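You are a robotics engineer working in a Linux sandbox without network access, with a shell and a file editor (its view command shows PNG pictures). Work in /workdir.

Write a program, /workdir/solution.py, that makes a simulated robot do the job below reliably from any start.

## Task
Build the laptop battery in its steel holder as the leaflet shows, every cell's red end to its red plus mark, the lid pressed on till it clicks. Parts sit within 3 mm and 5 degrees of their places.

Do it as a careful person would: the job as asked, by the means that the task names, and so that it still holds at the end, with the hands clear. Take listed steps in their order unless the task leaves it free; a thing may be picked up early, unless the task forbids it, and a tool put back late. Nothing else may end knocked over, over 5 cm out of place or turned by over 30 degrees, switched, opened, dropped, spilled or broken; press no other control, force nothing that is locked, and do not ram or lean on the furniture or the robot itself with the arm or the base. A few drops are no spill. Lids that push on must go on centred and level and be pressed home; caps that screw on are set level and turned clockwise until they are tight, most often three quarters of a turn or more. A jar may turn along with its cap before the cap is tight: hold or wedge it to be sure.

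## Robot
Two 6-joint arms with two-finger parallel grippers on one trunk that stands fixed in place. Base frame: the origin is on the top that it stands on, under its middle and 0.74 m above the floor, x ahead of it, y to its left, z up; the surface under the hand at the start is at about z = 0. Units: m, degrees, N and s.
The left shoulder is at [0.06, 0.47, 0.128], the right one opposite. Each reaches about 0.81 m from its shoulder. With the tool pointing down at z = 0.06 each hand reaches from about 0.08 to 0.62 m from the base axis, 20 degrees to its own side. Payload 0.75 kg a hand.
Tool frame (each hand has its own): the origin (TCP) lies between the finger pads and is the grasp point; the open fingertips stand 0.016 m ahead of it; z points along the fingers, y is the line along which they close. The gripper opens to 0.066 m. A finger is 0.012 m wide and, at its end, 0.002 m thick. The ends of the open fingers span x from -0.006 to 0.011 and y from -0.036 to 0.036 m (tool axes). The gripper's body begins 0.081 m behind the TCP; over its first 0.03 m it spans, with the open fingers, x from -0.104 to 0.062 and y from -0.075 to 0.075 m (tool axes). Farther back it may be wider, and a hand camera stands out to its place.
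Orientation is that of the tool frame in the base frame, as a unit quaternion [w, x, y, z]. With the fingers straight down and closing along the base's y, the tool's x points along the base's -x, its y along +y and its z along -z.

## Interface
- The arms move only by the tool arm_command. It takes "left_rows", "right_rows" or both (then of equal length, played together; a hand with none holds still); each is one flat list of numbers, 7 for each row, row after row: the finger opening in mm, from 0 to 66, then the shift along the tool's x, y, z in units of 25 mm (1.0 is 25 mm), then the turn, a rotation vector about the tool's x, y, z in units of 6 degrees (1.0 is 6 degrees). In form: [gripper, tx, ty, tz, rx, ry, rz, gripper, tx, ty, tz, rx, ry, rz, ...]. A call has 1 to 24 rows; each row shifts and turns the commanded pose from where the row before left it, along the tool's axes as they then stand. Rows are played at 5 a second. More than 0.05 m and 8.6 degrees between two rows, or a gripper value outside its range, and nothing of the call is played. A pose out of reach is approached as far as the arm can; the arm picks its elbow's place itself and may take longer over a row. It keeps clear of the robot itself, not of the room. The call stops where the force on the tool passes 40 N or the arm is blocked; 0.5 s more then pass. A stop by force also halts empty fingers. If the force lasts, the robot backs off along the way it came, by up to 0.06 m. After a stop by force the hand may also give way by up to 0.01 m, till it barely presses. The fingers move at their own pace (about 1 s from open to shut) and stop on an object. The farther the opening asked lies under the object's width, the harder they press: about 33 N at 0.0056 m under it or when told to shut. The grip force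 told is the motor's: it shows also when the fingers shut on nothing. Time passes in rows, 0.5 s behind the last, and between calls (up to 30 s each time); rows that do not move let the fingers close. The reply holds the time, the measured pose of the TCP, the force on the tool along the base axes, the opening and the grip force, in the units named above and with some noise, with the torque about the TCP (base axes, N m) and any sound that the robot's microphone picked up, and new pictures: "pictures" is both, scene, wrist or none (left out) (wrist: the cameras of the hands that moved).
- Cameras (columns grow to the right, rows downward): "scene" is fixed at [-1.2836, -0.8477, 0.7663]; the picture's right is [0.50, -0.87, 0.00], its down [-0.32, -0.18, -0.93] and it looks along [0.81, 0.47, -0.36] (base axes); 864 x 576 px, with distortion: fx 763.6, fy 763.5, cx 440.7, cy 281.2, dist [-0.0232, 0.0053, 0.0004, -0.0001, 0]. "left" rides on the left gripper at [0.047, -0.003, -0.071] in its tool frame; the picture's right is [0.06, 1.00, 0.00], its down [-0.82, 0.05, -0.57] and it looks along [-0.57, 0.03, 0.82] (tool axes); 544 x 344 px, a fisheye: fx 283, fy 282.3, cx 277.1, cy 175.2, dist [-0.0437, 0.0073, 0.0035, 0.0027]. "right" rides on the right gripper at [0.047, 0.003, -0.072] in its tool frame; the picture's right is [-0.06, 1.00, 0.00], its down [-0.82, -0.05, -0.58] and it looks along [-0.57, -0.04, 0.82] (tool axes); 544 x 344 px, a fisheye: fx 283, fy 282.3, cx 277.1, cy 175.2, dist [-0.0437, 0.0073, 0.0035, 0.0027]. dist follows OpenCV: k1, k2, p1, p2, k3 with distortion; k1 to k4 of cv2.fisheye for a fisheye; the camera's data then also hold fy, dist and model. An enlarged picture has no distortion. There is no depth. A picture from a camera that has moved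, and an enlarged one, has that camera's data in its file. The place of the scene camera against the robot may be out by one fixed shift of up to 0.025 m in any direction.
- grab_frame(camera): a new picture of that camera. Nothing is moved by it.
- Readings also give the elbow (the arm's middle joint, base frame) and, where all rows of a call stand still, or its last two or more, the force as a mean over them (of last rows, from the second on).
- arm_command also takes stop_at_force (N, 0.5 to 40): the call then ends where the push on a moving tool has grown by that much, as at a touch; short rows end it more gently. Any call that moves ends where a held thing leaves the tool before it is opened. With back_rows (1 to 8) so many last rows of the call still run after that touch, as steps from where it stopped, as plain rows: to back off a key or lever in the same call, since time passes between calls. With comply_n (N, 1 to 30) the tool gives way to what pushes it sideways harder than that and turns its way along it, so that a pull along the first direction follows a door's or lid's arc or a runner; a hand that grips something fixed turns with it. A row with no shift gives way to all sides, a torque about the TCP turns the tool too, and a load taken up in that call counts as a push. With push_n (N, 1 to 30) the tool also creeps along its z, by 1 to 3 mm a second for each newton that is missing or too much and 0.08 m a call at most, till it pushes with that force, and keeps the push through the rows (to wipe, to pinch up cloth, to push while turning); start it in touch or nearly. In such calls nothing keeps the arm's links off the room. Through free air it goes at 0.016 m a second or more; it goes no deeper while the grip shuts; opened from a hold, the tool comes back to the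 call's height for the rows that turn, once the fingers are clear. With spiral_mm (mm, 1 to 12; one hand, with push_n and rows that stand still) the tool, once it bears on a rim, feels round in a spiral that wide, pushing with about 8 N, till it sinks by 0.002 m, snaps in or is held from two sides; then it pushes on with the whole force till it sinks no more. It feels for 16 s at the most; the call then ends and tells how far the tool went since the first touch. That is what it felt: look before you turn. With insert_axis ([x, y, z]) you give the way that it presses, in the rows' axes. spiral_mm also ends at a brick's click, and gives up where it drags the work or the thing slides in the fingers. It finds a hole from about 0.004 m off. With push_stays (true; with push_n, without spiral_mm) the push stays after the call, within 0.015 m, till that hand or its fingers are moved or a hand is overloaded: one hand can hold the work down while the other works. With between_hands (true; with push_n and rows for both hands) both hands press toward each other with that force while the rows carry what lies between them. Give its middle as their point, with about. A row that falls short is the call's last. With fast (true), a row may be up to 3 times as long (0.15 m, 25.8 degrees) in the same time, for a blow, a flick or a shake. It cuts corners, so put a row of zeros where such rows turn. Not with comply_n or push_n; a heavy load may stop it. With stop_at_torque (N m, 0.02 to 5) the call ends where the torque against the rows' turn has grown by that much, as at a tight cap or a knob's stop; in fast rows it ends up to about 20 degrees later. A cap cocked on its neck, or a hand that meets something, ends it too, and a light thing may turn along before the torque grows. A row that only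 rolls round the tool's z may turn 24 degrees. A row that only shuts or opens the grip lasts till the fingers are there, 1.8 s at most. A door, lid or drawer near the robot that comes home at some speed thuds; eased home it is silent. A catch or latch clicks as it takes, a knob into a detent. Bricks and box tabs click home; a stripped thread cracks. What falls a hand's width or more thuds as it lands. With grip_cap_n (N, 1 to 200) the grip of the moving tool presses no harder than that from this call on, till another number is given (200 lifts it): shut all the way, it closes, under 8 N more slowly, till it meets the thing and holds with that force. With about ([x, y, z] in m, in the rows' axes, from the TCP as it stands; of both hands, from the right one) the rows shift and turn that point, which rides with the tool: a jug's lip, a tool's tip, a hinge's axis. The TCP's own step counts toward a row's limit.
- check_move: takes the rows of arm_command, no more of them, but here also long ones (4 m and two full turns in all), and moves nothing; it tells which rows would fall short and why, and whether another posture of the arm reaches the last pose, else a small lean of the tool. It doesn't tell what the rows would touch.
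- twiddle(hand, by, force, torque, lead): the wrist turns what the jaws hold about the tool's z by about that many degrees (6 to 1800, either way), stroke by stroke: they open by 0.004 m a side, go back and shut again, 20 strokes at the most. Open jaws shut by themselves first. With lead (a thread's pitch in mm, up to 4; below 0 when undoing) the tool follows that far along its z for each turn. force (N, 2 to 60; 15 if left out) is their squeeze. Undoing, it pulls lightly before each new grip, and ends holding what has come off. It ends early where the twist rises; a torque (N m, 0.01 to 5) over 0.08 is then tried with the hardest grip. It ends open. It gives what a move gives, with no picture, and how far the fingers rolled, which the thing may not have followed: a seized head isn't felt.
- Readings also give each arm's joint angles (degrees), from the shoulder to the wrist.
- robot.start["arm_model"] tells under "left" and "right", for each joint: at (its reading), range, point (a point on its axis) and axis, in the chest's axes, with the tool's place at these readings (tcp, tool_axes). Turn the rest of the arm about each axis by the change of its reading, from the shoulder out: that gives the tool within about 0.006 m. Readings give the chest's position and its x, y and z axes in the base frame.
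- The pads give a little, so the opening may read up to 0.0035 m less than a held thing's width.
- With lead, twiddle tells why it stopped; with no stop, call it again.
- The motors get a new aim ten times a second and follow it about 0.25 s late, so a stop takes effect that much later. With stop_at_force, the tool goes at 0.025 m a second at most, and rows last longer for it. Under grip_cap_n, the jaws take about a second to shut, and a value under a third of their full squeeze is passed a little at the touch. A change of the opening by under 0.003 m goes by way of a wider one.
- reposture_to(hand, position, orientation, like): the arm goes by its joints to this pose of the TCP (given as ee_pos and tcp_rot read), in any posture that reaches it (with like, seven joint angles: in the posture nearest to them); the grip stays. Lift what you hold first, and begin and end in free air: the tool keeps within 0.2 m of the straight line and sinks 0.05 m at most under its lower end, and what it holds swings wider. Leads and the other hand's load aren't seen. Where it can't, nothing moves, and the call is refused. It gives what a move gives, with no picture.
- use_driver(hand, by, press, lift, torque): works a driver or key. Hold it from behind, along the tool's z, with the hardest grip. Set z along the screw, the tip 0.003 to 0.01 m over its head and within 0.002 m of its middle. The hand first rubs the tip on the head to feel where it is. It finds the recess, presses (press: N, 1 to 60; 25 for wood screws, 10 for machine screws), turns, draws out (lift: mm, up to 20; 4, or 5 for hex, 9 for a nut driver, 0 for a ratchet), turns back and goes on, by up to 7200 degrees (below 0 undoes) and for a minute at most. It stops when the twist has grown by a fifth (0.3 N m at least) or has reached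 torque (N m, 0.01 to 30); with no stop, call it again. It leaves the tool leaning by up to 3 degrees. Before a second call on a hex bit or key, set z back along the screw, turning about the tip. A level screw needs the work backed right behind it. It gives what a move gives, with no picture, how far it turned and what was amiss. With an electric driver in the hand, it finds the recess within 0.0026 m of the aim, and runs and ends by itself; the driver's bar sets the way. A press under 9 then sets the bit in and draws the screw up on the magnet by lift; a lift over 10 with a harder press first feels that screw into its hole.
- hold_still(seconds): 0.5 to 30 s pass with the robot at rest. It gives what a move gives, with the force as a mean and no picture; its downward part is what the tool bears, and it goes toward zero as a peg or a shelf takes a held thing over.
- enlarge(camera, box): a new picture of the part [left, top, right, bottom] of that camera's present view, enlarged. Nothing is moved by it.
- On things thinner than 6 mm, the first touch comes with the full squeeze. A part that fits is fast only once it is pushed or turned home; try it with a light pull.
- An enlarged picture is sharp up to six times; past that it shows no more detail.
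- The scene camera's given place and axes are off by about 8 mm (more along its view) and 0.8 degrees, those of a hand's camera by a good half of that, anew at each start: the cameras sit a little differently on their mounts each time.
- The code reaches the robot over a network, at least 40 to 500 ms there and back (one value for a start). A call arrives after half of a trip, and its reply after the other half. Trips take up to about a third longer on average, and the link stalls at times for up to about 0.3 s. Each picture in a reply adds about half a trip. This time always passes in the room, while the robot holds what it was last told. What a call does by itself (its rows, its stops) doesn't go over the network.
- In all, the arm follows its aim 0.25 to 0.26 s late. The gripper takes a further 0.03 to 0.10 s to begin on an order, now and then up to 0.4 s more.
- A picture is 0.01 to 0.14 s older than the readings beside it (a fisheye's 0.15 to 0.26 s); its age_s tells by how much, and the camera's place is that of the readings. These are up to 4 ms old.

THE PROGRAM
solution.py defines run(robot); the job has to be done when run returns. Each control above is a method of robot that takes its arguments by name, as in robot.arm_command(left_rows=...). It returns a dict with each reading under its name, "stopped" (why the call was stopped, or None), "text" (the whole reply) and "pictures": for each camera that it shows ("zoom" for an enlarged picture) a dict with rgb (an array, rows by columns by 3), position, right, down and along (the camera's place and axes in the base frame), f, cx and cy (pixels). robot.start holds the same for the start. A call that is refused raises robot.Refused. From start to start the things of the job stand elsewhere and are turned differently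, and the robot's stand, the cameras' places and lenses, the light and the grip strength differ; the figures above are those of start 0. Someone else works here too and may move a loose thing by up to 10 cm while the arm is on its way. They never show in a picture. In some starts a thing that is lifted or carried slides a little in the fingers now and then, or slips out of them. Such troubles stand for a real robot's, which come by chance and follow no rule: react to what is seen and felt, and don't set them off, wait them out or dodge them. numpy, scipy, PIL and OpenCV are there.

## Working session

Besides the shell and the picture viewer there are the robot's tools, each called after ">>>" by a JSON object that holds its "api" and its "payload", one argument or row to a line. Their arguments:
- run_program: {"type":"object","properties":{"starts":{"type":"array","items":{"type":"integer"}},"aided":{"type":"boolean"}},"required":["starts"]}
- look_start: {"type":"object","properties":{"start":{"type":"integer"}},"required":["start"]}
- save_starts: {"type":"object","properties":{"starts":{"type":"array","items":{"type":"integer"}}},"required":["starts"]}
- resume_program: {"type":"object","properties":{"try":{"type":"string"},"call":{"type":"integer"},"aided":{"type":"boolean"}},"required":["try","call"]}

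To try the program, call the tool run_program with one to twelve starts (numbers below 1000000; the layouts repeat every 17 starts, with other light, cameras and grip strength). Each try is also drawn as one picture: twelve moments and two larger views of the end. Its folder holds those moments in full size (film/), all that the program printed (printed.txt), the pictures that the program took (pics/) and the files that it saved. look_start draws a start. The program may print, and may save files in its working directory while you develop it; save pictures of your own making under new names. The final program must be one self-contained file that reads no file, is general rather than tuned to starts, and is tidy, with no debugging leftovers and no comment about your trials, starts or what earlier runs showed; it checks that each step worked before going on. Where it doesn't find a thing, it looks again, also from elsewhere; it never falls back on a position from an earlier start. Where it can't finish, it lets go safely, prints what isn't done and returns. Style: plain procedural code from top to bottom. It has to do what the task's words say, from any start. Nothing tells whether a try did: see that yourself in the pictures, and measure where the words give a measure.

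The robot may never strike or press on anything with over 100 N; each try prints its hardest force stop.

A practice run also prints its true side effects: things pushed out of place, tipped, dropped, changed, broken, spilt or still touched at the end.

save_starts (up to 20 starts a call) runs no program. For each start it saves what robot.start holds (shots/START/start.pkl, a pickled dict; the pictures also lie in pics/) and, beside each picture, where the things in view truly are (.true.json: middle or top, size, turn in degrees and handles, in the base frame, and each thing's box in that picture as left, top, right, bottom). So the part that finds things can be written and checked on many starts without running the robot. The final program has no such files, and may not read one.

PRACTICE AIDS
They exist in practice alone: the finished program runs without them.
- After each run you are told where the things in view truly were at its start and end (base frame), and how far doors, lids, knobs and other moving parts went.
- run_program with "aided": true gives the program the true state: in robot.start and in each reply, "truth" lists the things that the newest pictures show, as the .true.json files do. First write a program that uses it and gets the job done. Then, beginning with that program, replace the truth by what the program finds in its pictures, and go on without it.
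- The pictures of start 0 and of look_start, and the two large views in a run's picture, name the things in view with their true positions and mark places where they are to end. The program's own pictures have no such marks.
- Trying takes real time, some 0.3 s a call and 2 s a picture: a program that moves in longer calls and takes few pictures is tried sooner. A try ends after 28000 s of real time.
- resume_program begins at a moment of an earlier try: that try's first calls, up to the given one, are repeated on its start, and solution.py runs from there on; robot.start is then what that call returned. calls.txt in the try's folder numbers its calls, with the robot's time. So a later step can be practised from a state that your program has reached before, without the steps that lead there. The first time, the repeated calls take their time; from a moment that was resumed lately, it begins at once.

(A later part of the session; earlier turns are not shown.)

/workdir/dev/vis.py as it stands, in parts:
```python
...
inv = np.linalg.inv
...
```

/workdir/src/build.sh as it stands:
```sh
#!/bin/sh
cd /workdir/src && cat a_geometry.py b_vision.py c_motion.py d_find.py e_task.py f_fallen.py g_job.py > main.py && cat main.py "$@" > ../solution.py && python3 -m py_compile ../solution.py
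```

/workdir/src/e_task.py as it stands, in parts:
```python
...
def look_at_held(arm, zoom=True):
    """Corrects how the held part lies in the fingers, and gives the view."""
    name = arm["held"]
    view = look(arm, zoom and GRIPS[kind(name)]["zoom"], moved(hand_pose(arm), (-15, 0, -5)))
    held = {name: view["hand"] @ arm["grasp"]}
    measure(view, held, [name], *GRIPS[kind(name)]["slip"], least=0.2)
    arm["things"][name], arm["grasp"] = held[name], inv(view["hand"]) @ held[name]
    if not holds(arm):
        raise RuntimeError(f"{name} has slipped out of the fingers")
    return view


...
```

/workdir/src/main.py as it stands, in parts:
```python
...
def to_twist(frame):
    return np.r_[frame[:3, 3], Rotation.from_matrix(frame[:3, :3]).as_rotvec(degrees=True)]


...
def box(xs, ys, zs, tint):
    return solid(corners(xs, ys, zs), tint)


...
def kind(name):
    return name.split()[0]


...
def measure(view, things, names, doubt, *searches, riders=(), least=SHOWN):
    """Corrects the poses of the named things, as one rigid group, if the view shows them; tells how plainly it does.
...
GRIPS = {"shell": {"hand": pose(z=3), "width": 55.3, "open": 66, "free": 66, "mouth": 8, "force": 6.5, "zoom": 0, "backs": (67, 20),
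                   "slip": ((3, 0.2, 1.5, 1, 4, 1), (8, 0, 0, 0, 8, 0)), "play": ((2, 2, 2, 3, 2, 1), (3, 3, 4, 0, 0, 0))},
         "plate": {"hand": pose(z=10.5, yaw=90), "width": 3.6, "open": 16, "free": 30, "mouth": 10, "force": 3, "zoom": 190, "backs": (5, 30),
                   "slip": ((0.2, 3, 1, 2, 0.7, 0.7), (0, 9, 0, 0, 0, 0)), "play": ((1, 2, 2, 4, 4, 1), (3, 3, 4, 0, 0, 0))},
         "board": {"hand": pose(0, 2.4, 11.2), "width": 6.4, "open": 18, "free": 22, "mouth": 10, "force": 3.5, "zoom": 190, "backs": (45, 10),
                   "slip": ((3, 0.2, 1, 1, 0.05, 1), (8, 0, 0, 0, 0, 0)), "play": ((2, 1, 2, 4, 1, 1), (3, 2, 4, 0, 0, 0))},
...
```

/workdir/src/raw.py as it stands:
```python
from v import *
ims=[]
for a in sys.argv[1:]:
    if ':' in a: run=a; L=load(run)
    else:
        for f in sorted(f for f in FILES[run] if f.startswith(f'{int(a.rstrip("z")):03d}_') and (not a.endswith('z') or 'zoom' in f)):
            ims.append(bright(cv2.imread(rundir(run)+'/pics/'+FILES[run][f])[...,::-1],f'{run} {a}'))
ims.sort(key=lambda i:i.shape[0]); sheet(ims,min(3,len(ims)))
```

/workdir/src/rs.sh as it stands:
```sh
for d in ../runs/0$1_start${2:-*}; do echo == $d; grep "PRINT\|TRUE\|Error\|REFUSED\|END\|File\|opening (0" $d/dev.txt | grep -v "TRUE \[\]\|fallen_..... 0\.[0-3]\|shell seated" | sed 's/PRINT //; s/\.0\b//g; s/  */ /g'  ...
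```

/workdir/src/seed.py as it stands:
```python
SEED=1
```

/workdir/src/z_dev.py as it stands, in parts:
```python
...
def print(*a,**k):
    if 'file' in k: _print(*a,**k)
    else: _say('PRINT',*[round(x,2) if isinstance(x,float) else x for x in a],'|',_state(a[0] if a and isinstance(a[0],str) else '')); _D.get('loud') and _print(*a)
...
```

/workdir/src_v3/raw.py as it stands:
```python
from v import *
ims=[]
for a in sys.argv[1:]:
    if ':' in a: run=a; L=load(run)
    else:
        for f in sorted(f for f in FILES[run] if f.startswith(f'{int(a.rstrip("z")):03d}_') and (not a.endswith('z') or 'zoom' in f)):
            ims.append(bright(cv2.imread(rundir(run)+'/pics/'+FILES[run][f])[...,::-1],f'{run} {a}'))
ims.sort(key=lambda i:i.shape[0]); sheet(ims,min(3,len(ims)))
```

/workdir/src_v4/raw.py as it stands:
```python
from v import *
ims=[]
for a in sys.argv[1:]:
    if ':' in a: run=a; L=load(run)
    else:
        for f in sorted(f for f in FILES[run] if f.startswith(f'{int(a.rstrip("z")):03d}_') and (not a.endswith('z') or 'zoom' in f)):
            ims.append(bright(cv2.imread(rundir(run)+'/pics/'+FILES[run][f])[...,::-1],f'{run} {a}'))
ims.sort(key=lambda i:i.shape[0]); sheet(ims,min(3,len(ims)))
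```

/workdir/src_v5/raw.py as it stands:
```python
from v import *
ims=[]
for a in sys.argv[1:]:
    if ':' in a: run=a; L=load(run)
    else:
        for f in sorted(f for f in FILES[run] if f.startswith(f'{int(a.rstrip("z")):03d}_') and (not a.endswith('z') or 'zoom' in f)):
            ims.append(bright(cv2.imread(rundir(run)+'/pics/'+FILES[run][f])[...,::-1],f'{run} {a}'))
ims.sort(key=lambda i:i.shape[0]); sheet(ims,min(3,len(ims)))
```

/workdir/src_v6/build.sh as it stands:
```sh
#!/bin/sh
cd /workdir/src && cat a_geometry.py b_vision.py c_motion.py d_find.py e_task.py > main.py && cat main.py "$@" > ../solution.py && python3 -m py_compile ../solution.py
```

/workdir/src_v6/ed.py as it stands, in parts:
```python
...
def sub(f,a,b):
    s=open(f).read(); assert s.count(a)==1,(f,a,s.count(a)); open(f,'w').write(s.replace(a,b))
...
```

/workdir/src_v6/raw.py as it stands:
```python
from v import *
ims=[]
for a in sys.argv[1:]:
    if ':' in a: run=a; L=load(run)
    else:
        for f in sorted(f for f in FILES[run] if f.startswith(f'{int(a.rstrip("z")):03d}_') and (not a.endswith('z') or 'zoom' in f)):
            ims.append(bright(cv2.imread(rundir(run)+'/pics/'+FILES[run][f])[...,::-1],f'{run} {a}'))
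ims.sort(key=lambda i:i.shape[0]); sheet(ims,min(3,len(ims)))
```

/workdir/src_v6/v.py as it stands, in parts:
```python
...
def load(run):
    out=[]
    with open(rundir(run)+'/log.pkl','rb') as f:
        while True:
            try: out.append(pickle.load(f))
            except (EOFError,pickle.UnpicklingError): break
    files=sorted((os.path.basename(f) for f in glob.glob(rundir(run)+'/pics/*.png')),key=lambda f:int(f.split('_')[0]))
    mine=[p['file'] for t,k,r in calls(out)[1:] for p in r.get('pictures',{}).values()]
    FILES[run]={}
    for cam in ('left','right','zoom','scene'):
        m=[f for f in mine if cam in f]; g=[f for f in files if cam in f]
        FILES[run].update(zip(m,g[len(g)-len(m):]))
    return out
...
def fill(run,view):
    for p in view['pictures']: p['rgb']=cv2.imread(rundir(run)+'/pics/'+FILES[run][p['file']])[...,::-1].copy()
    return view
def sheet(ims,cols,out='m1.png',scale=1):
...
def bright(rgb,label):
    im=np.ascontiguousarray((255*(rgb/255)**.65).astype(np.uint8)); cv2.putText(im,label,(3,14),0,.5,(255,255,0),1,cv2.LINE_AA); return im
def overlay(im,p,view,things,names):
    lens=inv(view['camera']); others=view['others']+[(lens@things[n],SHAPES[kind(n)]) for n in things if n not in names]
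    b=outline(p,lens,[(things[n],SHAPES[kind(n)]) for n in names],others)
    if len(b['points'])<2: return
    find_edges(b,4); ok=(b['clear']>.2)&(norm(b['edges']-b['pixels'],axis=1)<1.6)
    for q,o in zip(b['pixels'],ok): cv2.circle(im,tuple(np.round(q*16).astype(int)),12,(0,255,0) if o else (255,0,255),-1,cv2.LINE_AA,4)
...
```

View /workdir/pics/m1.png

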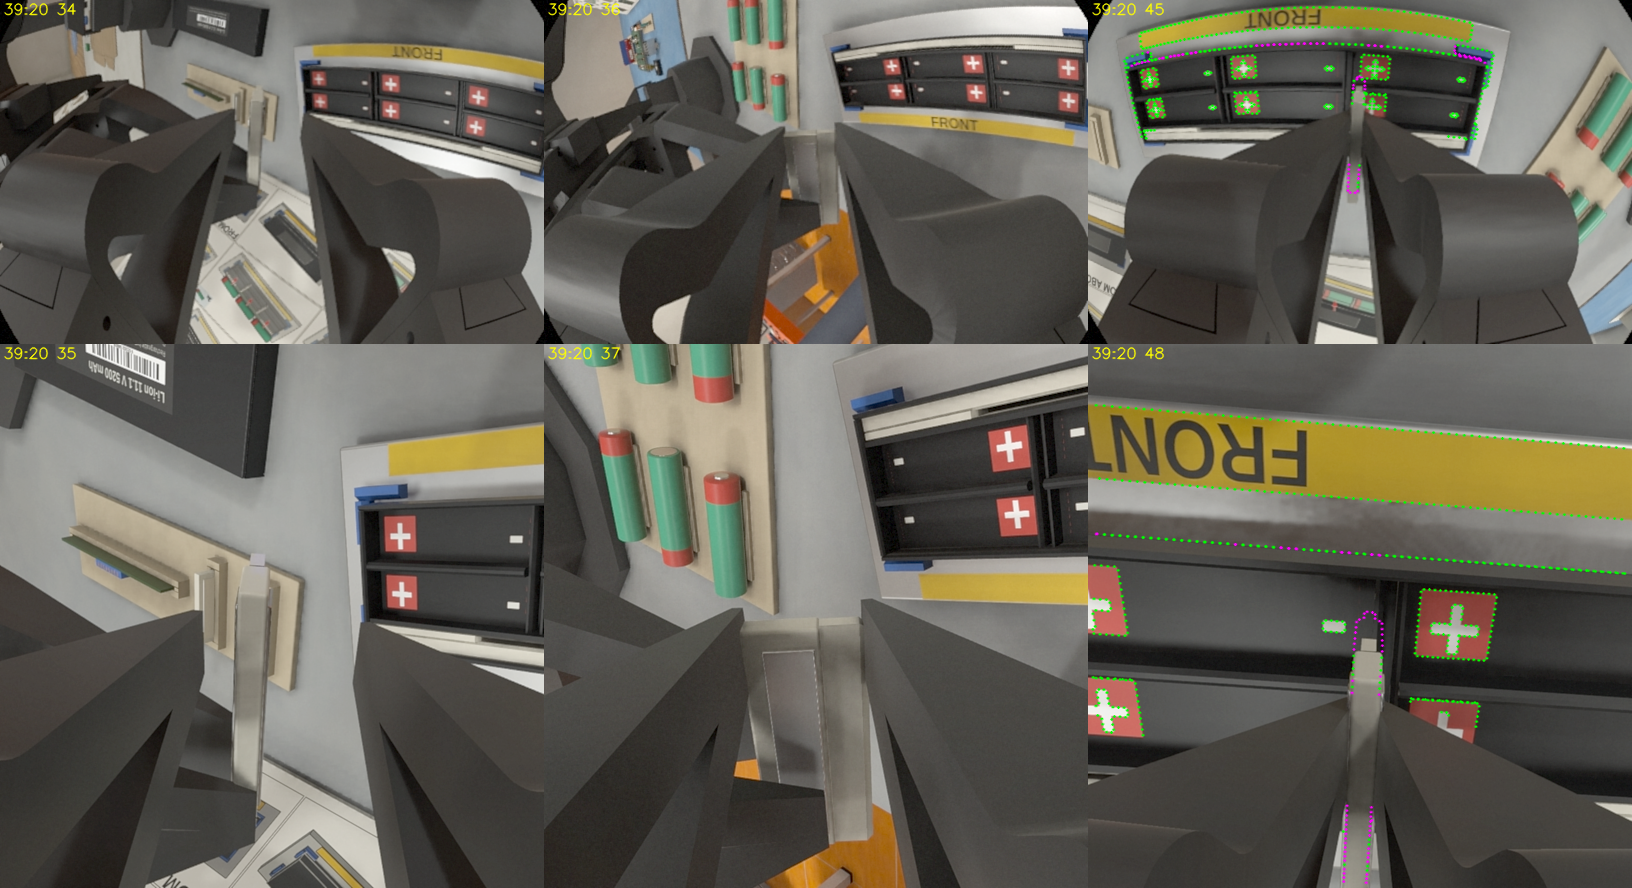

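```bash
cd /workdir/src; cat > hp.py <<'EOF'
from v import *
ims=[]
for run in sys.argv[1:]:
    L=load(run); out=[]
    for t,k,r in L:
        if t=='measure' and k['names'][0].startswith('plate') and k['doubt']==GRIPS['plate']['slip'][0] and len(k['view']['pictures'])==2:
            view=fill(run,k['view']); n=k['names'][0]; th=dict(k['things'])
            s=measure(view,th,[n],*GRIPS['plate']['slip'],least=-1); a=to_twist(inv(k['things'][n])@th[n])
            eye=inv(view['hand'])@view['camera']
            v2=dict(view,others=view['others']+[(inv(eye),[box((-5,40),(-20,20),(12,13),'hidden')])]); th=dict(k['things'])
            s2=measure(v2,th,[n],(0.2,3,2,4,.7,.7),(0,12,0,0,0,0),least=-1); b=to_twist(inv(k['things'][n])@th[n])
            print(run,k['n'],'%.2f'%s,a[1:4].round(1),'| %.2f'%s2,b[1:4].round(1))
            p=view['pictures'][1]; im=bright(p['rgb'],''); overlay(im,p,v2,th,[n]); im=np.ascontiguousarray(im[180:480,200:350]); cv2.putText(im,f'{run} {k["n"]}',(3,14),0,.5,(255,255,0),1); ims.append(im)
sheet(ims,10)
EOF
python3 -W ignore hp.py 39:20 32:34 32:35 32:36 32:37 32:38 32:39 32:40 32:41
```

```text
39:20 48 0.20 [ 3.9  0.2 -0.1] | 0.68 [ 3.6  0.7 -0.9]
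39:20 70 0.19 [ 3.9  0.1 -0.2] | 0.67 [ 3.6  0.7 -0.7]
39:20 96 0.18 [ 3.9  0.1 -0.1] | 0.66 [ 3.6  0.7 -0.8]
39:20 121 0.18 [ 3.9  0.1 -0.2] | 0.64 [ 3.6  0.8 -0.8]
32:34 147 0.46 [ 0.9  0.1 -0.1] | 0.64 [ 0.7  0.9 -1.1]
32:34 202 0.25 [ 1.   0.1 -0. ] | 0.60 [ 0.8  0.6 -0.7]
32:35 153 0.79 [-1.   0.2  0.2] | 0.93 [-0.7  1.1  1.8]
32:35 211 0.75 [0.4 0.2 0.1] | 0.92 [0.7 1.  2.1]
32:36 137 0.57 [ 0.1  0.2 -0.6] | 0.78 [-0.1  0.7 -1. ]
32:36 232 0.61 [ 0.   0.2 -0.4] | 0.78 [-0.2  0.8 -1. ]
32:37 135 0.39 [ 0.1  0.2 -0.5] | 0.75 [-0.3  1.1 -2.6]
32:37 190 0.40 [-0.   0.2 -0.4] | 0.82 [-0.4  1.1 -2.6]
32:39 142 0.29 [1.  0.1 0.1] | 0.62 [ 0.9  0.3 -0.5]
32:39 198 0.19 [1.  0.1 0. ] | 0.63 [ 0.9  0.5 -0.5]
32:39 218 0.17 [ 1.   0.1 -0. ] | 0.62 [ 0.9  0.5 -0.7]
32:39 247 0.17 [1.  0.1 0. ] | 0.62 [ 0.9  0.5 -0.1]
32:40 139 0.39 [-0.4  0.1 -0.1] | 0.82 [-0.5  0.6 -0.1]
32:40 196 0.15 [ 1.4  0.1 -0.1] | 0.86 [-0.2  0.6 -0.4]
32:41 140 0.41 [0.9 0.1 0.1] | 0.69 [ 0.8  0.5 -0.5]
32:41 197 0.30 [ 1.   0.2 -0.1] | 0.68 [ 0.7  0.8 -2.2]
```

View /workdir/pics/m1.png

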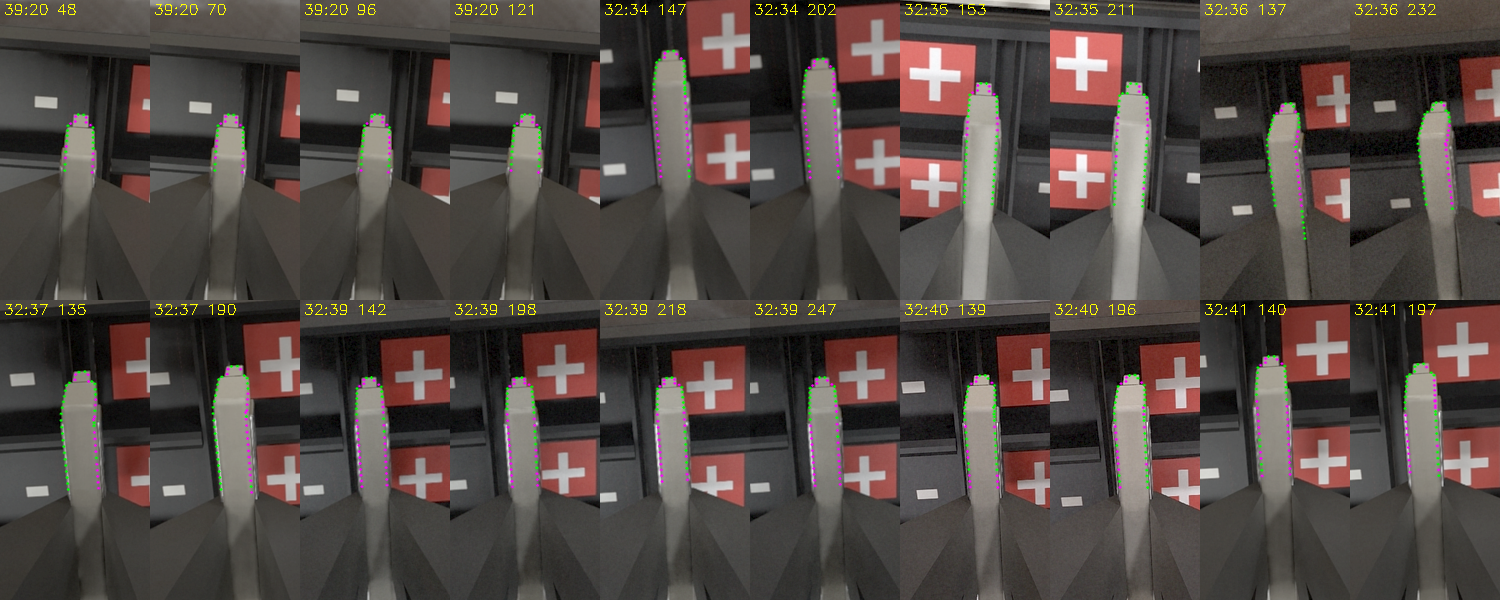

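```bash
cd /workdir/src; python3 - <<'EOF'
from ed import *
sub('e_task.py','''    held = {name: view["hand"] @ arm["grasp"]}
    measure(view, held, [name], *GRIPS[kind(name)]["slip"], least=0.2)
''','''    held = {name: view["hand"] @ arm["grasp"]}
    shadow = [(inv(arm["eye"]), [box((-5, 40), (-20, 20), (12, 13), "hidden")])] * (kind(name) == "plate")
    measure(dict(view, others=view["others"] + shadow), held, [name], *GRIPS[kind(name)]["slip"], least=0.2)
''')
EOF
./build.sh z_dev.py seed.py e13.py; python3 -W ignore sm.py 32
```

```text
34 FAIL tilts - - 0,0,7, repicks {'board': 2} | 11[]the holder is not where it was seen; 305[board]board is not where it was seen; 374[board]board is not in its seat; 397[board]board was not found***
35 DONE tilts 0,0,0, 0,0,0, 0,0,2, repicks {'shell': 2, 'cell 1': 2, 'cell 2': 2} | 58[shell]shell is not where it was seen; 320[cell 1]cell 1 was not gripped
36 DONE tilts 0,0,0, 0,0,1, 0,0,7, repicks {'cell 2': 2, 'cell 6': 2} | 
37 DONE tilts 0,0,0, 0,0,0, 0,0,2, repicks {'cell 1': 2, 'cell 2': 2, 'cell 4': 3} | 
38 FAIL tilts - -  repicks {'shell': 2, 'plate 1': 6} | 77[shell]stopped in row 6 (right hand): the hel; 169[plate 1]stopped in row 19 (right hand): the he; 206[plate 1]plate 1 was not gripped****
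39 DONE tilts 0,0,1, 0,0,1, 0,0,2, repicks {'cell 3': 2, 'cell 4': 2} | 
40 DONE tilts 0,0,1, 0,0,1, 0,0,2, repicks {'cell 4': 2} | 478[cell 4]stopped in row 1 (left hand): the held
41 FAIL tilts - - 9,0,7, repicks {'cell 2': 7} | 511[cell 2]stopped in row 7 (left hand): the held; 527[cell 2]cell 2 is not where it was seen****
42 FAIL tilts - - 0,0, repicks {} | 247[board]stopped in row 15 (right hand): the he; 271[board]board was not found****
43 DONE tilts 0,0,1, 0,0,1, 0,0,2, repicks {'board': 2} | 224[board]board is not where it was seen
44 FAIL tilts - -  repicks {} | 12[]the holder is not where it was seen; 539[shell]shell does not go in**; CRASH
45 DONE tilts 0,0,1, 0,0,2, 0,0,3, repicks {} | 
```

>>> {"api": "run_program", "payload": {
  "starts": [46,47,48,49,50,51],
  "aided": true
}}

```text
start 46: the program ran to its end; ended at 727 s after 405 calls; force stops 0; side effects: none; picture: runs/040_start46/film.png
truly, at the start (base frame, m): steel battery holder middle [0.142, 0.012, 0.009], turned -103.0 degrees; lower battery shell middle [0.009, -0.286, 0.006], turned -86.0 degrees; contact plate middle [0.213, -0.211, 0.014], turned -75.0 degrees; contact plate middle [0.223, -0.25, 0.014], turned -75.0 degrees; protection board middle [0.247, -0.334, 0.013], turned -75.0 degrees; lithium cell middle [0.084, 0.298, 0.014], turned 14.0 degrees; lithium cell middle [0.096, 0.249, 0.014], turned -166.0 degrees; lithium cell middle [0.107, 0.201, 0.014], turned 14.0 degrees; lithium cell middle [0.181, 0.321, 0.014], turned 14.0 degrees; lithium cell middle [0.193, 0.273, 0.014], turned 14.0 degrees; lithium cell middle [0.204, 0.224, 0.014], turned -166.0 degrees; battery lid middle [0.09, -0.288, 0.007], turned -91.0 degrees; leaflet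 middle [0.411, 0.056, 0.133], turned -83.0 degrees; cell rack middle [0.144, 0.261, 0.004], turned -76.0 degrees; slotted parts rack middle [0.235, -0.296, 0.007], turned -75.0 degrees
truly, at the end (base frame, m): steel battery holder middle [0.142, 0.012, 0.009], turned -103.0 degrees; lower battery shell middle [0.142, 0.012, 0.018], turned -102.0 degrees; contact plate middle [0.201, 0.022, 0.018], turned -102.0 degrees; contact plate middle [0.223, -0.255, 0.014], turned -75.0 degrees; protection board middle [0.248, -0.339, 0.013], turned -75.0 degrees; lithium cell middle [0.084, 0.298, 0.014], turned 14.0 degrees; lithium cell middle [0.096, 0.249, 0.014], turned -166.0 degrees; lithium cell middle [0.107, 0.201, 0.014], turned 14.0 degrees; lithium cell middle [0.181, 0.321, 0.014], turned 14.0 degrees; lithium cell middle [0.193, 0.273, 0.014], turned 14.0 degrees; lithium cell middle [0.204, 0.224, 0.014], turned -166.0 degrees; battery lid middle [0.09, -0.288, 0.007], turned -91.0 degrees; slotted parts rack middle [0.235, -0.301, 0.007], turned -75.0 degrees; cell rack middle [0.144, 0.261, 0.004], turned -76.0 degrees; leaflet middle [0.411, 0.056, 0.133], turned -83.0 degrees

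start 47: the program ran to its end; ended at 924 s after 607 calls; force stops 0; side effects: none; picture: runs/040_start47/film.png
truly, at the start (base frame, m): steel battery holder middle [0.149, 0.019, 0.009], turned -102.0 degrees; lower battery shell middle [-0.009, -0.232, 0.006], turned -80.0 degrees; contact plate middle [0.192, -0.215, 0.014], turned -86.0 degrees; contact plate middle [0.195, -0.255, 0.014], turned -86.0 degrees; protection board middle [0.204, -0.343, 0.013], turned -86.0 degrees; lithium cell middle [0.063, 0.334, 0.014], turned -6.0 degrees; lithium cell middle [0.058, 0.284, 0.014], turned 174.0 degrees; lithium cell middle [0.053, 0.234, 0.014], turned -6.0 degrees; lithium cell middle [0.163, 0.323, 0.014], turned -6.0 degrees; lithium cell middle [0.157, 0.273, 0.014], turned -6.0 degrees; lithium cell middle [0.152, 0.223, 0.014], turned 174.0 degrees; battery lid middle [0.091, -0.295, 0.007], turned -89.0 degrees; leaflet middle [0.415, -0.047, 0.133], turned -72.0 degrees; cell rack middle [0.108, 0.279, 0.004], turned -96.0 degrees; slotted parts rack middle [0.199, -0.303, 0.007], turned -86.0 degrees
truly, at the end (base frame, m): steel battery holder middle [0.149, 0.019, 0.009], turned -102.0 degrees; lower battery shell middle [0.148, 0.018, 0.018], turned -102.0 degrees; contact plate middle [0.151, 0.055, 0.022], turned 78.0 degrees; contact plate middle [-0.001, -0.09, 0.002], turned 170.0 degrees; protection board middle [0.203, -0.348, 0.013], turned -86.0 degrees; lithium cell middle [0.063, 0.334, 0.014], turned -6.0 degrees; lithium cell middle [0.058, 0.284, 0.014], turned 174.0 degrees; lithium cell middle [0.053, 0.234, 0.014], turned -6.0 degrees; lithium cell middle [0.163, 0.323, 0.014], turned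 -6.0 degrees; lithium cell middle [0.157, 0.273, 0.014], turned -6.0 degrees; lithium cell middle [0.152, 0.223, 0.014], turned 174.0 degrees; battery lid middle [0.091, -0.295, 0.007], turned -89.0 degrees; cell rack middle [0.108, 0.279, 0.004], turned -96.0 degrees; slotted parts rack middle [0.197, -0.309, 0.007], turned -86.0 degrees; leaflet middle [0.415, -0.047, 0.133], turned -72.0 degrees

start 48: the program ran to its end; ended at 1052 s after 632 calls; force stops 0; side effects: none; picture: runs/040_start48/film.png
truly, at the start (base frame, m): steel battery holder middle [0.15, -0.002, 0.009], turned -70.0 degrees; lower battery shell middle [0.006, -0.265, 0.006], turned -98.0 degrees; contact plate middle [0.187, -0.217, 0.014], turned -77.0 degrees; contact plate middle [0.196, -0.256, 0.014], turned -77.0 degrees; protection board middle [0.218, -0.342, 0.013], turned -77.0 degrees; lithium cell middle [0.012, 0.296, 0.014], turned 6.0 degrees; lithium cell middle [0.017, 0.246, 0.014], turned -174.0 degrees; lithium cell middle [0.023, 0.196, 0.014], turned 6.0 degrees; lithium cell middle [0.112, 0.306, 0.014], turned 6.0 degrees; lithium cell middle [0.117, 0.256, 0.014], turned 6.0 degrees; lithium cell middle [0.122, 0.207, 0.014], turned -174.0 degrees; battery lid middle [0.103, -0.281, 0.007], turned -93.0 degrees; leaflet middle [0.41, 0.028, 0.133], turned -91.0 degrees; slotted parts rack middle [0.206, -0.303, 0.007], turned -77.0 degrees; cell rack middle [0.067, 0.251, 0.004], turned -84.0 degrees
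truly, at the end (base frame, m): steel battery holder middle [0.15, -0.002, 0.009], turned -70.0 degrees; lower battery shell middle [0.149, -0.002, 0.018], turned -70.0 degrees; contact plate middle [0.132, 0.029, 0.023], turned 110.0 degrees; contact plate middle [0.164, -0.155, 0.009], turned 22.0 degrees; protection board middle [0.218, -0.344, 0.013], turned -77.0 degrees; lithium cell middle [0.012, 0.296, 0.014], turned 6.0 degrees; lithium cell middle [0.017, 0.246, 0.014], turned -174.0 degrees; lithium cell middle [0.023, 0.196, 0.014], turned 6.0 degrees; lithium cell middle [0.112, 0.306, 0.014], turned 6.0 degrees; lithium cell middle [0.117, 0.256, 0.014], turned 6.0 degrees; lithium cell middle [0.122, 0.207, 0.014], turned -174.0 degrees; battery lid middle [0.103, -0.281, 0.007], turned -93.0 degrees; slotted parts rack middle [0.206, -0.306, 0.007], turned -77.0 degrees; cell rack middle [0.067, 0.251, 0.004], turned -84.0 degrees; leaflet middle [0.41, 0.028, 0.133], turned -91.0 degrees

start 49: the program ran to its end; ended at 1514 s after 914 calls; force stops 0; side effects: none; picture: runs/040_start49/film.png
truly, at the start (base frame, m): steel battery holder middle [0.157, 0.024, 0.009], turned -72.0 degrees; lower battery shell middle [-0.018, -0.26, 0.006], turned -87.0 degrees; contact plate middle [0.227, -0.19, 0.014], turned -94.0 degrees; contact plate middle [0.224, -0.23, 0.014], turned -94.0 degrees; protection board middle [0.221, -0.318, 0.013], turned -94.0 degrees; lithium cell middle [-0.011, 0.311, 0.014], turned 6.0 degrees; lithium cell middle [-0.006, 0.261, 0.014], turned -174.0 degrees; lithium cell middle [-0.001, 0.211, 0.014], turned 6.0 degrees; lithium cell middle [0.088, 0.32, 0.014], turned 6.0 degrees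; lithium cell middle [0.093, 0.271, 0.014], turned 6.0 degrees; lithium cell middle [0.098, 0.221, 0.014], turned -174.0 degrees; battery lid middle [0.094, -0.241, 0.007], turned -85.0 degrees; slotted parts rack middle [0.221, -0.278, 0.007], turned -94.0 degrees; leaflet middle [0.407, -0.066, 0.133], turned -83.0 degrees; cell rack middle [0.043, 0.266, 0.004], turned -84.0 degrees
truly, at the end (base frame, m): steel battery holder middle [0.157, 0.024, 0.009], turned -72.0 degrees; lower battery shell middle [0.157, 0.024, 0.018], turned -72.0 degrees; contact plate middle [0.141, 0.058, 0.022], turned 108.0 degrees; contact plate middle [0.164, -0.011, 0.023], turned -72.0 degrees; protection board middle [0.178, 0.032, 0.022], turned -72.0 degrees; lithium cell middle [-0.011, 0.311, 0.014], turned 6.0 degrees; lithium cell middle [-0.006, 0.261, 0.014], turned -174.0 degrees; lithium cell middle [-0.001, 0.211, 0.014], turned 6.0 degrees; lithium cell middle [0.088, 0.32, 0.014], turned 6.0 degrees; lithium cell middle [0.093, 0.271, 0.014], turned 6.0 degrees; lithium cell middle [0.098, 0.221, 0.014], turned -174.0 degrees; battery lid middle [0.092, -0.241, 0.007], turned -86.0 degrees; slotted parts rack middle [0.218, -0.285, 0.007], turned -94.0 degrees; leaflet middle [0.407, -0.066, 0.133], turned -83.0 degrees; cell rack middle [0.043, 0.266, 0.004], turned -84.0 degrees

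start 50: the program ran to its end; ended at 1904 s after 996 calls; force stops 0; side effects: none; picture: runs/040_start50/film.png
truly, at the start (base frame, m): steel battery holder middle [0.158, 0.019, 0.009], turned -114.0 degrees; lower battery shell middle [-0.019, -0.267, 0.006], turned -84.0 degrees; contact plate middle [0.216, -0.218, 0.014], turned -93.0 degrees; contact plate middle [0.214, -0.258, 0.014], turned -93.0 degrees; protection board middle [0.211, -0.346, 0.013], turned -93.0 degrees; lithium cell middle [0.078, 0.326, 0.014], turned -13.0 degrees; lithium cell middle [0.067, 0.278, 0.014], turned 167.0 degrees; lithium cell middle [0.056, 0.229, 0.014], turned -13.0 degrees; lithium cell middle [0.176, 0.304, 0.014], turned -13.0 degrees; lithium cell middle [0.164, 0.255, 0.014], turned -13.0 degrees; lithium cell middle [0.153, 0.206, 0.014], turned 167.0 degrees; battery lid middle [0.101, -0.27, 0.007], turned -106.0 degrees; slotted parts rack middle [0.211, -0.306, 0.007], turned -93.0 degrees; cell rack middle [0.116, 0.266, 0.004], turned -103.0 degrees; leaflet middle [0.44, -0.013, 0.133], turned -96.0 degrees
truly, at the end (base frame, m): steel battery holder middle [0.158, 0.019, 0.009], turned -114.0 degrees; lower battery shell middle [0.158, 0.019, 0.018], turned -114.0 degrees; contact plate middle [0.168, 0.053, 0.023], turned 66.0 degrees; contact plate middle [0.138, -0.012, 0.023], turned -114.0 degrees; protection board middle [0.177, 0.009, 0.023], turned -115.0 degrees; lithium cell middle [0.078, 0.326, 0.014], turned -13.0 degrees; lithium cell middle [0.067, 0.278, 0.014], turned 167.0 degrees; lithium cell middle [0.056, 0.229, 0.014], turned -13.0 degrees; lithium cell middle [0.175, 0.304, 0.014],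 turned -13.0 degrees; lithium cell middle [0.164, 0.255, 0.014], turned -13.0 degrees; lithium cell middle [0.153, 0.206, 0.014], turned 167.0 degrees; battery lid middle [0.101, -0.27, 0.007], turned -106.0 degrees; cell rack middle [0.116, 0.266, 0.004], turned -103.0 degrees; leaflet middle [0.44, -0.013, 0.133], turned -96.0 degrees; slotted parts rack middle [0.207, -0.322, 0.007], turned -93.0 degrees

start 51: the program ran to its end; ended at 1416 s after 729 calls; force stops 0; side effects: none; picture: runs/040_start51/film.png
truly, at the start (base frame, m): steel battery holder middle [0.151, 0.02, 0.009], turned -74.0 degrees; lower battery shell middle [-0.009, -0.273, 0.006], turned -90.0 degrees; contact plate middle [0.189, -0.157, 0.014], turned -95.0 degrees; contact plate middle [0.186, -0.197, 0.014], turned -95.0 degrees; protection board middle [0.181, -0.285, 0.013], turned -95.0 degrees; lithium cell middle [0.052, 0.328, 0.014], turned -8.0 degrees; lithium cell middle [0.045, 0.279, 0.014], turned 172.0 degrees; lithium cell middle [0.038, 0.229, 0.014], turned -8.0 degrees; lithium cell middle [0.151, 0.315, 0.014], turned -8.0 degrees; lithium cell middle [0.144, 0.265, 0.014], turned -8.0 degrees; lithium cell middle [0.138, 0.216, 0.014], turned 172.0 degrees; battery lid middle [0.076, -0.241, 0.007], turned -86.0 degrees; leaflet middle [0.415, -0.091, 0.133], turned -102.0 degrees; slotted parts rack middle [0.182, -0.244, 0.007], turned -95.0 degrees; cell rack middle [0.095, 0.272, 0.004], turned -98.0 degrees
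truly, at the end (base frame, m): steel battery holder middle [0.151, 0.02, 0.009], turned -74.0 degrees; lower battery shell middle [0.151, 0.021, 0.018], turned -74.0 degrees; contact plate middle [0.136, 0.054, 0.023], turned 106.0 degrees; contact plate middle [0.157, -0.015, 0.023], turned 106.0 degrees; protection board middle [0.172, 0.028, 0.022], turned -74.0 degrees; lithium cell middle [0.052, 0.328, 0.014], turned -8.0 degrees; lithium cell middle [0.045, 0.279, 0.014], turned 172.0 degrees; lithium cell middle [0.038, 0.229, 0.014], turned -8.0 degrees; lithium cell middle [0.151, 0.315, 0.014], turned -8.0 degrees; lithium cell middle [0.144, 0.265, 0.014], turned -8.0 degrees; lithium cell middle [0.138, 0.216, 0.014], turned 172.0 degrees; battery lid middle [0.076, -0.241, 0.007], turned -86.0 degrees; slotted parts rack middle [0.181, -0.251, 0.007], turned -95.0 degrees; cell rack middle [0.095, 0.272, 0.004], turned -98.0 degrees; leaflet middle [0.415, -0.091, 0.133], turned -102.0 degrees
```

```bash
cd /workdir/src; sh rs.sh 40 '*' 60 | grep -v "lean_in\|trouble induced\|opening (0,) 54"
```

```text
== ../runs/040_start46
133 opening (0,) 2.5 32.9
136 induced drop plate 1 19 21 [146.13 28.64 80.66]
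179 fallen_plate 0.43 [ 71. 205. 8. 0. 0. 18.] [ 0.39 -0.13 0.91] | 
242 opening (0,) 9.5 33
242 trouble plate 1 was not gripped | 
325 trouble plate 1 is not where it was seen | 
405 trouble plate 1 is not where it was seen | 
405 END sh(0,0,z18,t0) pl pl bo ce ce ce ce ce ce li
== ../runs/040_start47
75 opening (0,) 53.900000000000006 25.9
131 opening (0,) 2.7 26.5
134 induced drop plate 1 16 19 [155.99 7.27 82.95]
156 TRUE [([134, -14, 25], -141, 85)] 1s
156 fallen_plate 0.98 [138. -16. 23. 0. 0. 167.] [0.06 0.06 1. ] | 
156 strip [0.27 0. 0.03] | 
180 opening (0,) 16 25.8
181 hand_over
216 opening (0,) 2.8 25.8
334 plate 1 seated [-1.3 -0.1 -0.6 -0.6 -3.5 0.1] -0.3 | (-1,-1,z22,t9)
358 opening (0,) 2.7 26.2
361 induced drop plate 2 15 18 [148.31 -57.31 83.76]
383 TRUE [([146, -51, 25], 168, 90)] 1s
383 fallen_plate 0.61 [158. -57. 23. 0. 0. -22.] [ 0.02 -0.53 0.85] | 
383 strip [0.26 0. 0.01] | 
409 opening (0,) 0 20.4
412 opening (0,) 0 20.4
442 TRUE [([143, -52, 25], 168, 89)] 1s
442 fallen_plate 0.66 [147. -55. 21. 0. 0. -33.] [ 0.01 -0.51 0.86] | 
442 strip [0.33 0. 0.02] | 
464 opening (0,) 16 26.3
465 lay_flat
510 TRUE [([-3, -179, 2], -180, 90)] 1s
510 fallen_plate 0.99 [ -1. -178. -0. 0. 0. 90.] [0. 0.01 1. ] | 
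510 strip [0.17 0. 0.31] | 
531 opening (0,) 0 20.6
553 TRUE [([-1, -90, 2], 170, 90)] 1s
553 fallen_plate 0.98 [ 2. -90. 1. 0. 0. 79.] [-0.02 -0.01 1. ] | 
553 strip [0.09 0. 0.28] | 
555 trouble the hand cannot get there | 
584 TRUE [([-1, -90, 2], 170, 90)] 1s
584 fallen_plate 0.99 [ 2. -90. 0. 0. 0. 79.] [0.01 0.04 1. ] | 
584 strip [0.1 0. 0.27] | 
586 trouble the hand cannot get there | 
605 TRUE [([-1, -90, 2], 170, 90)] 1s
605 fallen_plate 0.99 [ 2. -90. 1. 0. 0. 79.] [-0. 0.03 1. ] | 
605 strip [0.07 0. 0.3 ] | 
607 trouble the hand cannot get there | 
607 END sh(1,-1,z18,t0) pl(0,-1,z22,t9) pl bo ce ce ce ce ce ce li
== ../runs/040_start48
132 opening (0,) 3 19.7
135 induced drop plate 1 16 17 [134.85 39.64 79.95]
156 TRUE [([209, 47, 2], -180, 90)] 1s
156 fallen_plate 0.98 [210. 55. -0. 0. 0. 86.] [ 0.01 -0.11 0.99] | 
156 strip [0.29 0. 0.02] | 
182 opening (0,) 16 20.2
183 hand_over
220 opening (0,) 3 19.8
258 plate 1 seated [ 0.3 -0.3 -0.1 -0.9 -1.4 -0.2] 0.2 | (1,-1,z23,t0)
283 opening (0,) 2.7 19.7
286 induced drop plate 2 11 15 [ 163.84 -101.32 86.39]
308 TRUE [([164, -155, 9], 22, 180)] 1s
406 opening (0,) 0 15.3
406 trouble plate 2 was not gripped | 
429 TRUE [([164, -155, 9], 22, 180)] 0s
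456 fallen_plate 0.46 [ -5. 210. 2. 0. 0. 6.] [-0.02 -0.54 0.84] | 
518 opening (0,) 0 15.6
518 trouble plate 2 was not gripped | 
541 TRUE [([164, -155, 9], 22, 180)] 1s
630 opening (0,) 0 15.8
630 trouble plate 2 was not gripped | 
632 END sh(-0,-1,z18,t0) pl(1,-1,z23,t0) pl bo ce ce ce ce ce ce li
== ../runs/040_start49
133 opening (0,) 2.6 33
136 induced drop plate 1 23 23 [143.67 35.3 71.23]
157 TRUE [([162, 22, 16], -164, 90)] 1s
157 fallen_plate 0.85 [161. 26. 16. 0. 0. -72.] [-0. -0.28 0.96] | 
157 strip [0.02 0. 0.25] | 
184 opening (0,) 38.699999999999996 33.4
185 lay_flat
231 TRUE [([6, -222, 2], -90, 90)] 1s
231 fallen_plate 0.98 [ 5. -219. 2. 0. 0. 0.] [-0.03 -0.04 1. ] | 
231 strip [0.04 0. 0.25] | 
255 opening (0,) 15.8 33.2
256 hand_over
289 opening (0,) 0 25.8
326 opening (0,) 0 25.4
330 trouble plate 1 was not passed on | 
330 lay_flat
373 TRUE [([6, -225, 2], 0, 90)] 0s
373 fallen_plate 0.96 [ 5. -221. -0. 0. 0. 90.] [-0.01 0.04 1. ] | 
373 strip [0.05 0. 0.46] | 
395 opening (0,) 15.8 32.7
396 hand_over
401 trouble stopped in row 13 (right hand): the held thing left the tool; the commanded pose is now the measured one | 
421 TRUE [([180, -234, 2], 6, 90)] 1s
421 fallen_plate 0.99 [ 180. -230. -0. 0. 0. 88.] [ 0.02 -0.01 1. ] | 
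421 strip [0.36 0. 0.33] | 
443 opening (0,) 38.699999999999996 32.8
444 lay_flat
488 TRUE [([6, -224, 2], 90, 90)] 0s
488 fallen_plate 0.96 [ 5. -222. 2. 0. 0. -0.] [-0.02 -0.19 0.98] | 
488 strip [0.27 0. 0.03] | 
511 opening (0,) 15.8 32.8
512 hand_over
550 opening (0,) 2.9 33.2
586 plate 1 seated [ 0.4 2.4 2.8 -0.3 -1.7 -0.5] 2.9 | (1,-0,z23,t0)
612 opening (0,) 2.6 33
615 induced drop plate 2 9 18 [ 162.2 -192.27 83.25]
636 TRUE [([155, -183, 2], -63, 90)] 1s
636 fallen_plate 0.98 [ 155. -180. 1. 0. 0. 27.] [ 0. -0.17 0.99] | 
636 strip [0.28 0. 0.01] | 
659 opening (0,) 15.8 33.3
660 hand_over
698 opening (0,) 3 33.6
769 plate 2 seated [ 0.3 0.6 1.1 -0.4 -2.4 -0.3] 1.3 | (-0,-1,z23,t0)
793 opening (0,) 5.1000000000000005 33.1
795 induced drop board 4 22 [ 199.22 -282.73 73.78]
813 TRUE [([170, -280, 5], -128, 90)] 3s
813 fallen_board 0.86 [ 171. -277. 6. 0. 0. 52.] [ 0.1 0. -1. ] | 
838 opening (0,) 15.8 33.1
== ../runs/040_start50
130 opening (0,) 2.9 22.9
133 induced drop plate 1 1 21 [ 217.62 -212.82 67.8 ]
154 TRUE [([211, -186, 2], -112, 90)] 1s
154 fallen_plate 0.97 [ 210. -185. 2. 0. 0. 161.] [ 0.01 -0.13 0.99] | 
154 strip [0.32 0. 0.06] | 
177 opening (0,) 16.2 22.7
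178 hand_over
216 opening (0,) 3.1 22.9
255 plate 1 seated [ 1.3 -0.8 0.1 0.4 1. -0.1] 0.2 | (1,-1,z23,t5)
281 opening (0,) 2.9 22.6
284 induced drop plate 2 3 18 [ 197.63 -246.47 83.62]
306 TRUE [([227, -199, 4], 93, 107)] 1s
306 fallen_plate 0.98 [ 226. -197. 4. 0. 0. 3.] [-0.01 -0.4 0.92] | 
306 strip [0.31 0. 0.03] | 
328 opening (0,) 7.9 23.3
352 TRUE [([227, -192, 2], -102, 90)] 1s
352 fallen_plate 0.83 [ 225. -190. 4. 0. 0. -12.] [-0.01 0.31 0.95] | 
352 strip [0.33 0. 0.12] | 
374 opening (0,) 0 17.7
398 TRUE [([227, -193, 2], -102, 90)] 0s
398 fallen_plate 0.94 [ 226. -191. 2. 0. 0. -12.] [0. 0.28 0.96] | 
398 strip [0.32 0. 0.06] | 
421 opening (0,) 38.9 23.1
422 lay_flat
467 TRUE [([7, -187, 2], -89, 90)] 1s
467 fallen_plate 0.92 [ 5. -185. 2. 0. 0. 1.] [-0.01 0.29 0.96] | 
467 strip [0.27 0. 0.03] | 
491 opening (0,) 15.8 23
492 hand_over
526 opening (0,) 0 16.9
566 opening (0,) 0 18.1
568 trouble stopped in row 8 (right hand): the held thing left the tool; the commanded pose is now the measured one | 
570 lay_flat
615 TRUE [([167, 53, 23], 66, 6), ([167, 18, 25], -22, 89)] 1s
615 fallen_plate 0.97 [165. 20. 24. 0. 0. 92.] [0. 0.14 0.99] | 
615 strip [0.31 0. 0.03] | 
642 opening (0,) 16 23.6
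643 hand_over
681 opening (0,) 2.9 22.8
747 plate 2 seated [ 0.7 -0.7 -0.4 -1.9 -2.3 -0.3] 0.4 | (-0,-1,z23,t0)
772 opening (0,) 5.4 23.2
774 induced drop board 12 22 [ 166.41 -200.3 72.65]
792 TRUE [([163, -202, 3], -109, 90)] 3s
792 fallen_board 0.8 [ 162. -201. 3. 0. 0. 71.] [-0.02 0.14 0.99] | 
816 opening (0,) 16 22.7
817 hand_over
== ../runs/040_start51
135 opening (0,) 2.8 22
138 induced drop plate 1 17 20 [142.33 5.18 82.68]
160 TRUE [([99, -95, 2], -58, 90)] 1s
160 fallen_plate 0.99 [101. -98. 0. 0. 0. 31.] [-0.02 -0.03 1. ] | 
160 strip [0.06 0. 0.27] | 
183 opening (0,) 16 22
184 hand_over
218 opening (0,) 0 17.2
256 opening (0,) 0 15.6
260 trouble plate 1 was not passed on | 
260 lay_flat
303 TRUE [([4, -221, 2], 0, 90)] 1s
303 fallen_plate 0.97 [ 5. -222. 2. 0. 0. 89.] [-0.04 -0.08 1. ] | 
303 strip [0.06 0. 0.44] | 
326 opening (0,) 16 22.5
327 hand_over
359 opening (0,) 0 16.9
398 opening (0,) 2.8 22.2
434 plate 1 seated [ 0.6 -0.7 -0.3 -1.2 -2.8 -0. ] 0.3 | (1,-2,z23,t0)
459 opening (0,) 2.8 22.1
462 induced drop plate 2 6 17 [ 162.59 -218.68 86.32]
483 TRUE [([170, -188, 11], -95, 92)] 1s
483 fallen_plate 0.96 [ 171. -190. 10. 0. 0. 75.] [-0.25 -0.01 0.97] | 
483 strip [0.32 0. 0.03] | 
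508 opening (0,) 16 21.9
509 hand_over
546 opening (0,) 3 21.9
584 plate 2 seated [ 0.7 -0.6 -0.4 -1. -3. -0. ] -0 | (1,-1,z23,t0)
609 opening (0,) 5.4 22.1
611 induced drop board 11 19 [ 166.59 -148.64 72.62]
629 TRUE [([162, -143, 12], -67, 87)] 3s
629 fallen_board 0.67 [ 163. -145. 13. 0. 0. 112.] [ 0.06 -0.06 -1. ] | 
653 opening (0,) 16 22.1
654 hand_over
690 opening (0,) 5.6 22.4
727 board seated [ 1.3 0.8 1.1 -1.2 0.1 0. ] 1.2 | (-2,3,z22,t7)
729 lid has clicked | 
729 END sh(-1,0,z18,t0) pl(-1,-0,z23,t0) pl(-1,1,z23,t0) bo(-2,3,z22,t7) ce ce ce ce ce ce li
```

```bash
cd /workdir/src; for r in 49 50 51; do grep -A3 "PRINT lean_in left" ../runs/040_start$r/dev.txt | grep -v "^--\|opening (2\|opening (3" | cut -c1-150; done; python3 -W ignore raw.py 40:49 286z 288z 40:50 523z 525z 40:51 215z 217z
```

```text
269 PRINT lean_in left [ 9.4 34.6 70.2] [-1.1 -0.1  1.4  0.1 -0.3 -0.4] [ 0.9 -2.  -1.3]
283 glide 14 steps h=8.8 [-0.   0.6  8.8  0.2  0.3 -0. ] [0.1 4.8 0.8]
289 opening (0,) 0.0 25.8
307 PRINT lean_in left [ 9.9 33.9 69.5] [-0.7  0.1  1.3  0.1 -0.3 -0.3] [ 0.8 -1.9 -1.2]
320 glide 13 steps h=10.6 [ 0.1  0.1 10.6  0.2  0.7  0. ] [-0.6  6.1  0.7]
326 opening (0,) 0.0 25.4
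525 PRINT lean_in left [53.6 13.8 26.4] [-2.7  3.3  1.  -0.   0.1 -0.1] [-2.4 -3.4 -1. ]
544 glide 19 steps h=-0.0 [-0.5 -0.4 -0.  -0.4 -0.6 -0. ] [0.4 2.4 0.5]
550 opening (0,) 2.9 33.2
672 PRINT lean_in left [39.4 17.2 39.9] [-2.2  3.   1.  -0.  -0.  -0.1] [-2.3 -3.  -1. ]
692 glide 20 steps h=-1.0 [ 0.5  0.7 -1.  -0.2 -0.7 -0. ] [-0.6  1.5 -0.4]
698 opening (0,) 3.0 33.6
851 PRINT lean_in left [20.9 32.7 60. ] [-0.7  1.4  1.7 -0.1 -0.4 -0.4] [-1.  -2.4 -1.7]
870 glide 19 steps h=0.1 [-0.2  0.   0.1  0.3 -0.4 -0.2] [-0.5  2.2  0.5]
876 opening (0,) 5.4 33.0
191 PRINT lean_in left [29.1 17.1 54.8] [-1.5  0.1  0.9 -0.2 -0.3 -0. ] [-1.9 -1.9 -1. ]
210 glide 19 steps h=0.2 [ 0.4  0.9  0.2  0.3 -0.8 -0.5] [-1.   6.   0.1]
216 opening (0,) 3.1 22.9
505 PRINT lean_in left [ 3.9 54.2 78. ] [-0.2 -0.8 -0.4 -0.1 -0.5 -0.3] [-0.3 -2.1  0.2]
520 glide 15 steps h=10.1 [ 0.2  1.5 10.1 -0.2 -0.9 -0.2] [-0.2  6.2  1.7]
526 opening (0,) 0.0 16.9
543 PRINT lean_in left [ 4.  55.6 77.9] [-0.4 -0.7  0.  -0.1 -0.5 -0.1] [-0.6 -2.  -0.2]
560 glide 17 steps h=9.1 [-1.  -0.3  9.1 -1.1 -1.1 -0.1] [-0.4  3.6  3.9]
566 opening (0,) 0.0 18.1
655 PRINT lean_in left [ 7.9 41.3 76. ] [-0.3 -0.2 -0.1 -0.1 -0.6 -0.1] [-1.1 -2.  -0.1]
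675 glide 20 steps h=-0.5 [-1.  -0.9 -0.5  0.5 -1.1 -0.2] [-0.4  2.8 -1.6]
681 opening (0,) 2.9 22.8
829 PRINT lean_in left [  5.7  42.2 -99.7] [ 0.4  0.6  0.7 -0.2 -0.3  0.5] [-1.3  0.3 -1. ]
847 glide 18 steps h=0.4 [ 0.1 -0.1  0.4 -0.2  0.6  0. ] [-0.2  2.5 -0.8]
853 TEXT stopped in row 3 (right hand): the held thing left the tool; the commanded pose is now the measured one stopped in row 3 (right hand): the he
853 PRINT trouble stopped in row 3 (right hand): the held thing left the tool; the commanded pose is now the measured one | 
926 PRINT lean_in left [25.8 26.1 54.9] [-1.6  0.8  0.8  0.1 -0.5 -0.2] [-1.6 -2.4 -0.9]
930 measure holder 2 0.91 [-2.2  1.3  1.3  0.3  0.5 -0.4] 0.2s
930 PRINT lean_in right [  18.3   46.5 -117.7] [-2.2  1.3  1.3  0.3  0.5 -0.4] [-0.1 -0.2 -1.4]
948 glide 18 steps h=3.1 [-0.8  0.1  3.1  0.6 -0.   0.2] [ 0.3 -4.8  1.4]
197 PRINT lean_in left [10.2 36.  67.6] [-0.4 -0.7  2.2  0.1 -0.2 -0.3] [ 1.1 -1.  -2.1]
212 glide 15 steps h=8.4 [-0.4  0.   8.4 -0.3  0.1 -0.2] [-0.4  6.   1.2]
218 opening (0,) 0.0 17.2
236 PRINT lean_in left [11.4 35.  66.2] [-0.2 -0.2  1.9  0.1 -0.2 -0.3] [ 0.6 -0.8 -1.8]
250 glide 14 steps h=10.3 [ 0.3 -0.5 10.3  0.2 -0.1 -0.1] [-1.2  5.   1.2]
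256 opening (0,) 0.0 15.6
339 PRINT lean_in left [ 7.7 38.6 68.6] [-0.1 -0.4  2.1  0.1 -0.2 -0.3] [ 0.8 -0.8 -2. ]
353 glide 14 steps h=9.5 [-0.9  0.1  9.5 -0.1  0.4  0.1] [0.  6.7 0.7]
359 opening (0,) 0.0 16.9
377 PRINT lean_in left [ 9.3 37.8 66.2] [-0.7 -0.1  2.   0.1 -0.2 -0.4] [ 0.6 -1.3 -1.9]
392 glide 15 steps h=6.5 [-0.8  2.5  6.5 -0.3  0.4  0.1] [-0.6  4.3  2.2]
398 opening (0,) 2.8 22.2
521 PRINT lean_in left [23.7 33.6 65.5] [-0.   0.8  2.3 -0.1 -0.4 -0.3] [-0.7 -1.4 -2.3]
540 glide 19 steps h=0.2 [ 0.1 -1.   0.2 -0.  -0.3 -0. ] [-0.8  1.5  0.3]
546 opening (0,) 3.0 21.9
666 PRINT lean_in left [38.  27.9 39.8] [-0.8  2.   2.  -0.2 -0.3 -0.2] [-2.1 -2.4 -1.9]
684 glide 18 steps h=0.2 [-0.5 -1.8  0.2 -0.1 -0.5 -0.2] [-0.3  1.9 -0.8]
690 opening (0,) 5.6 22.4
```

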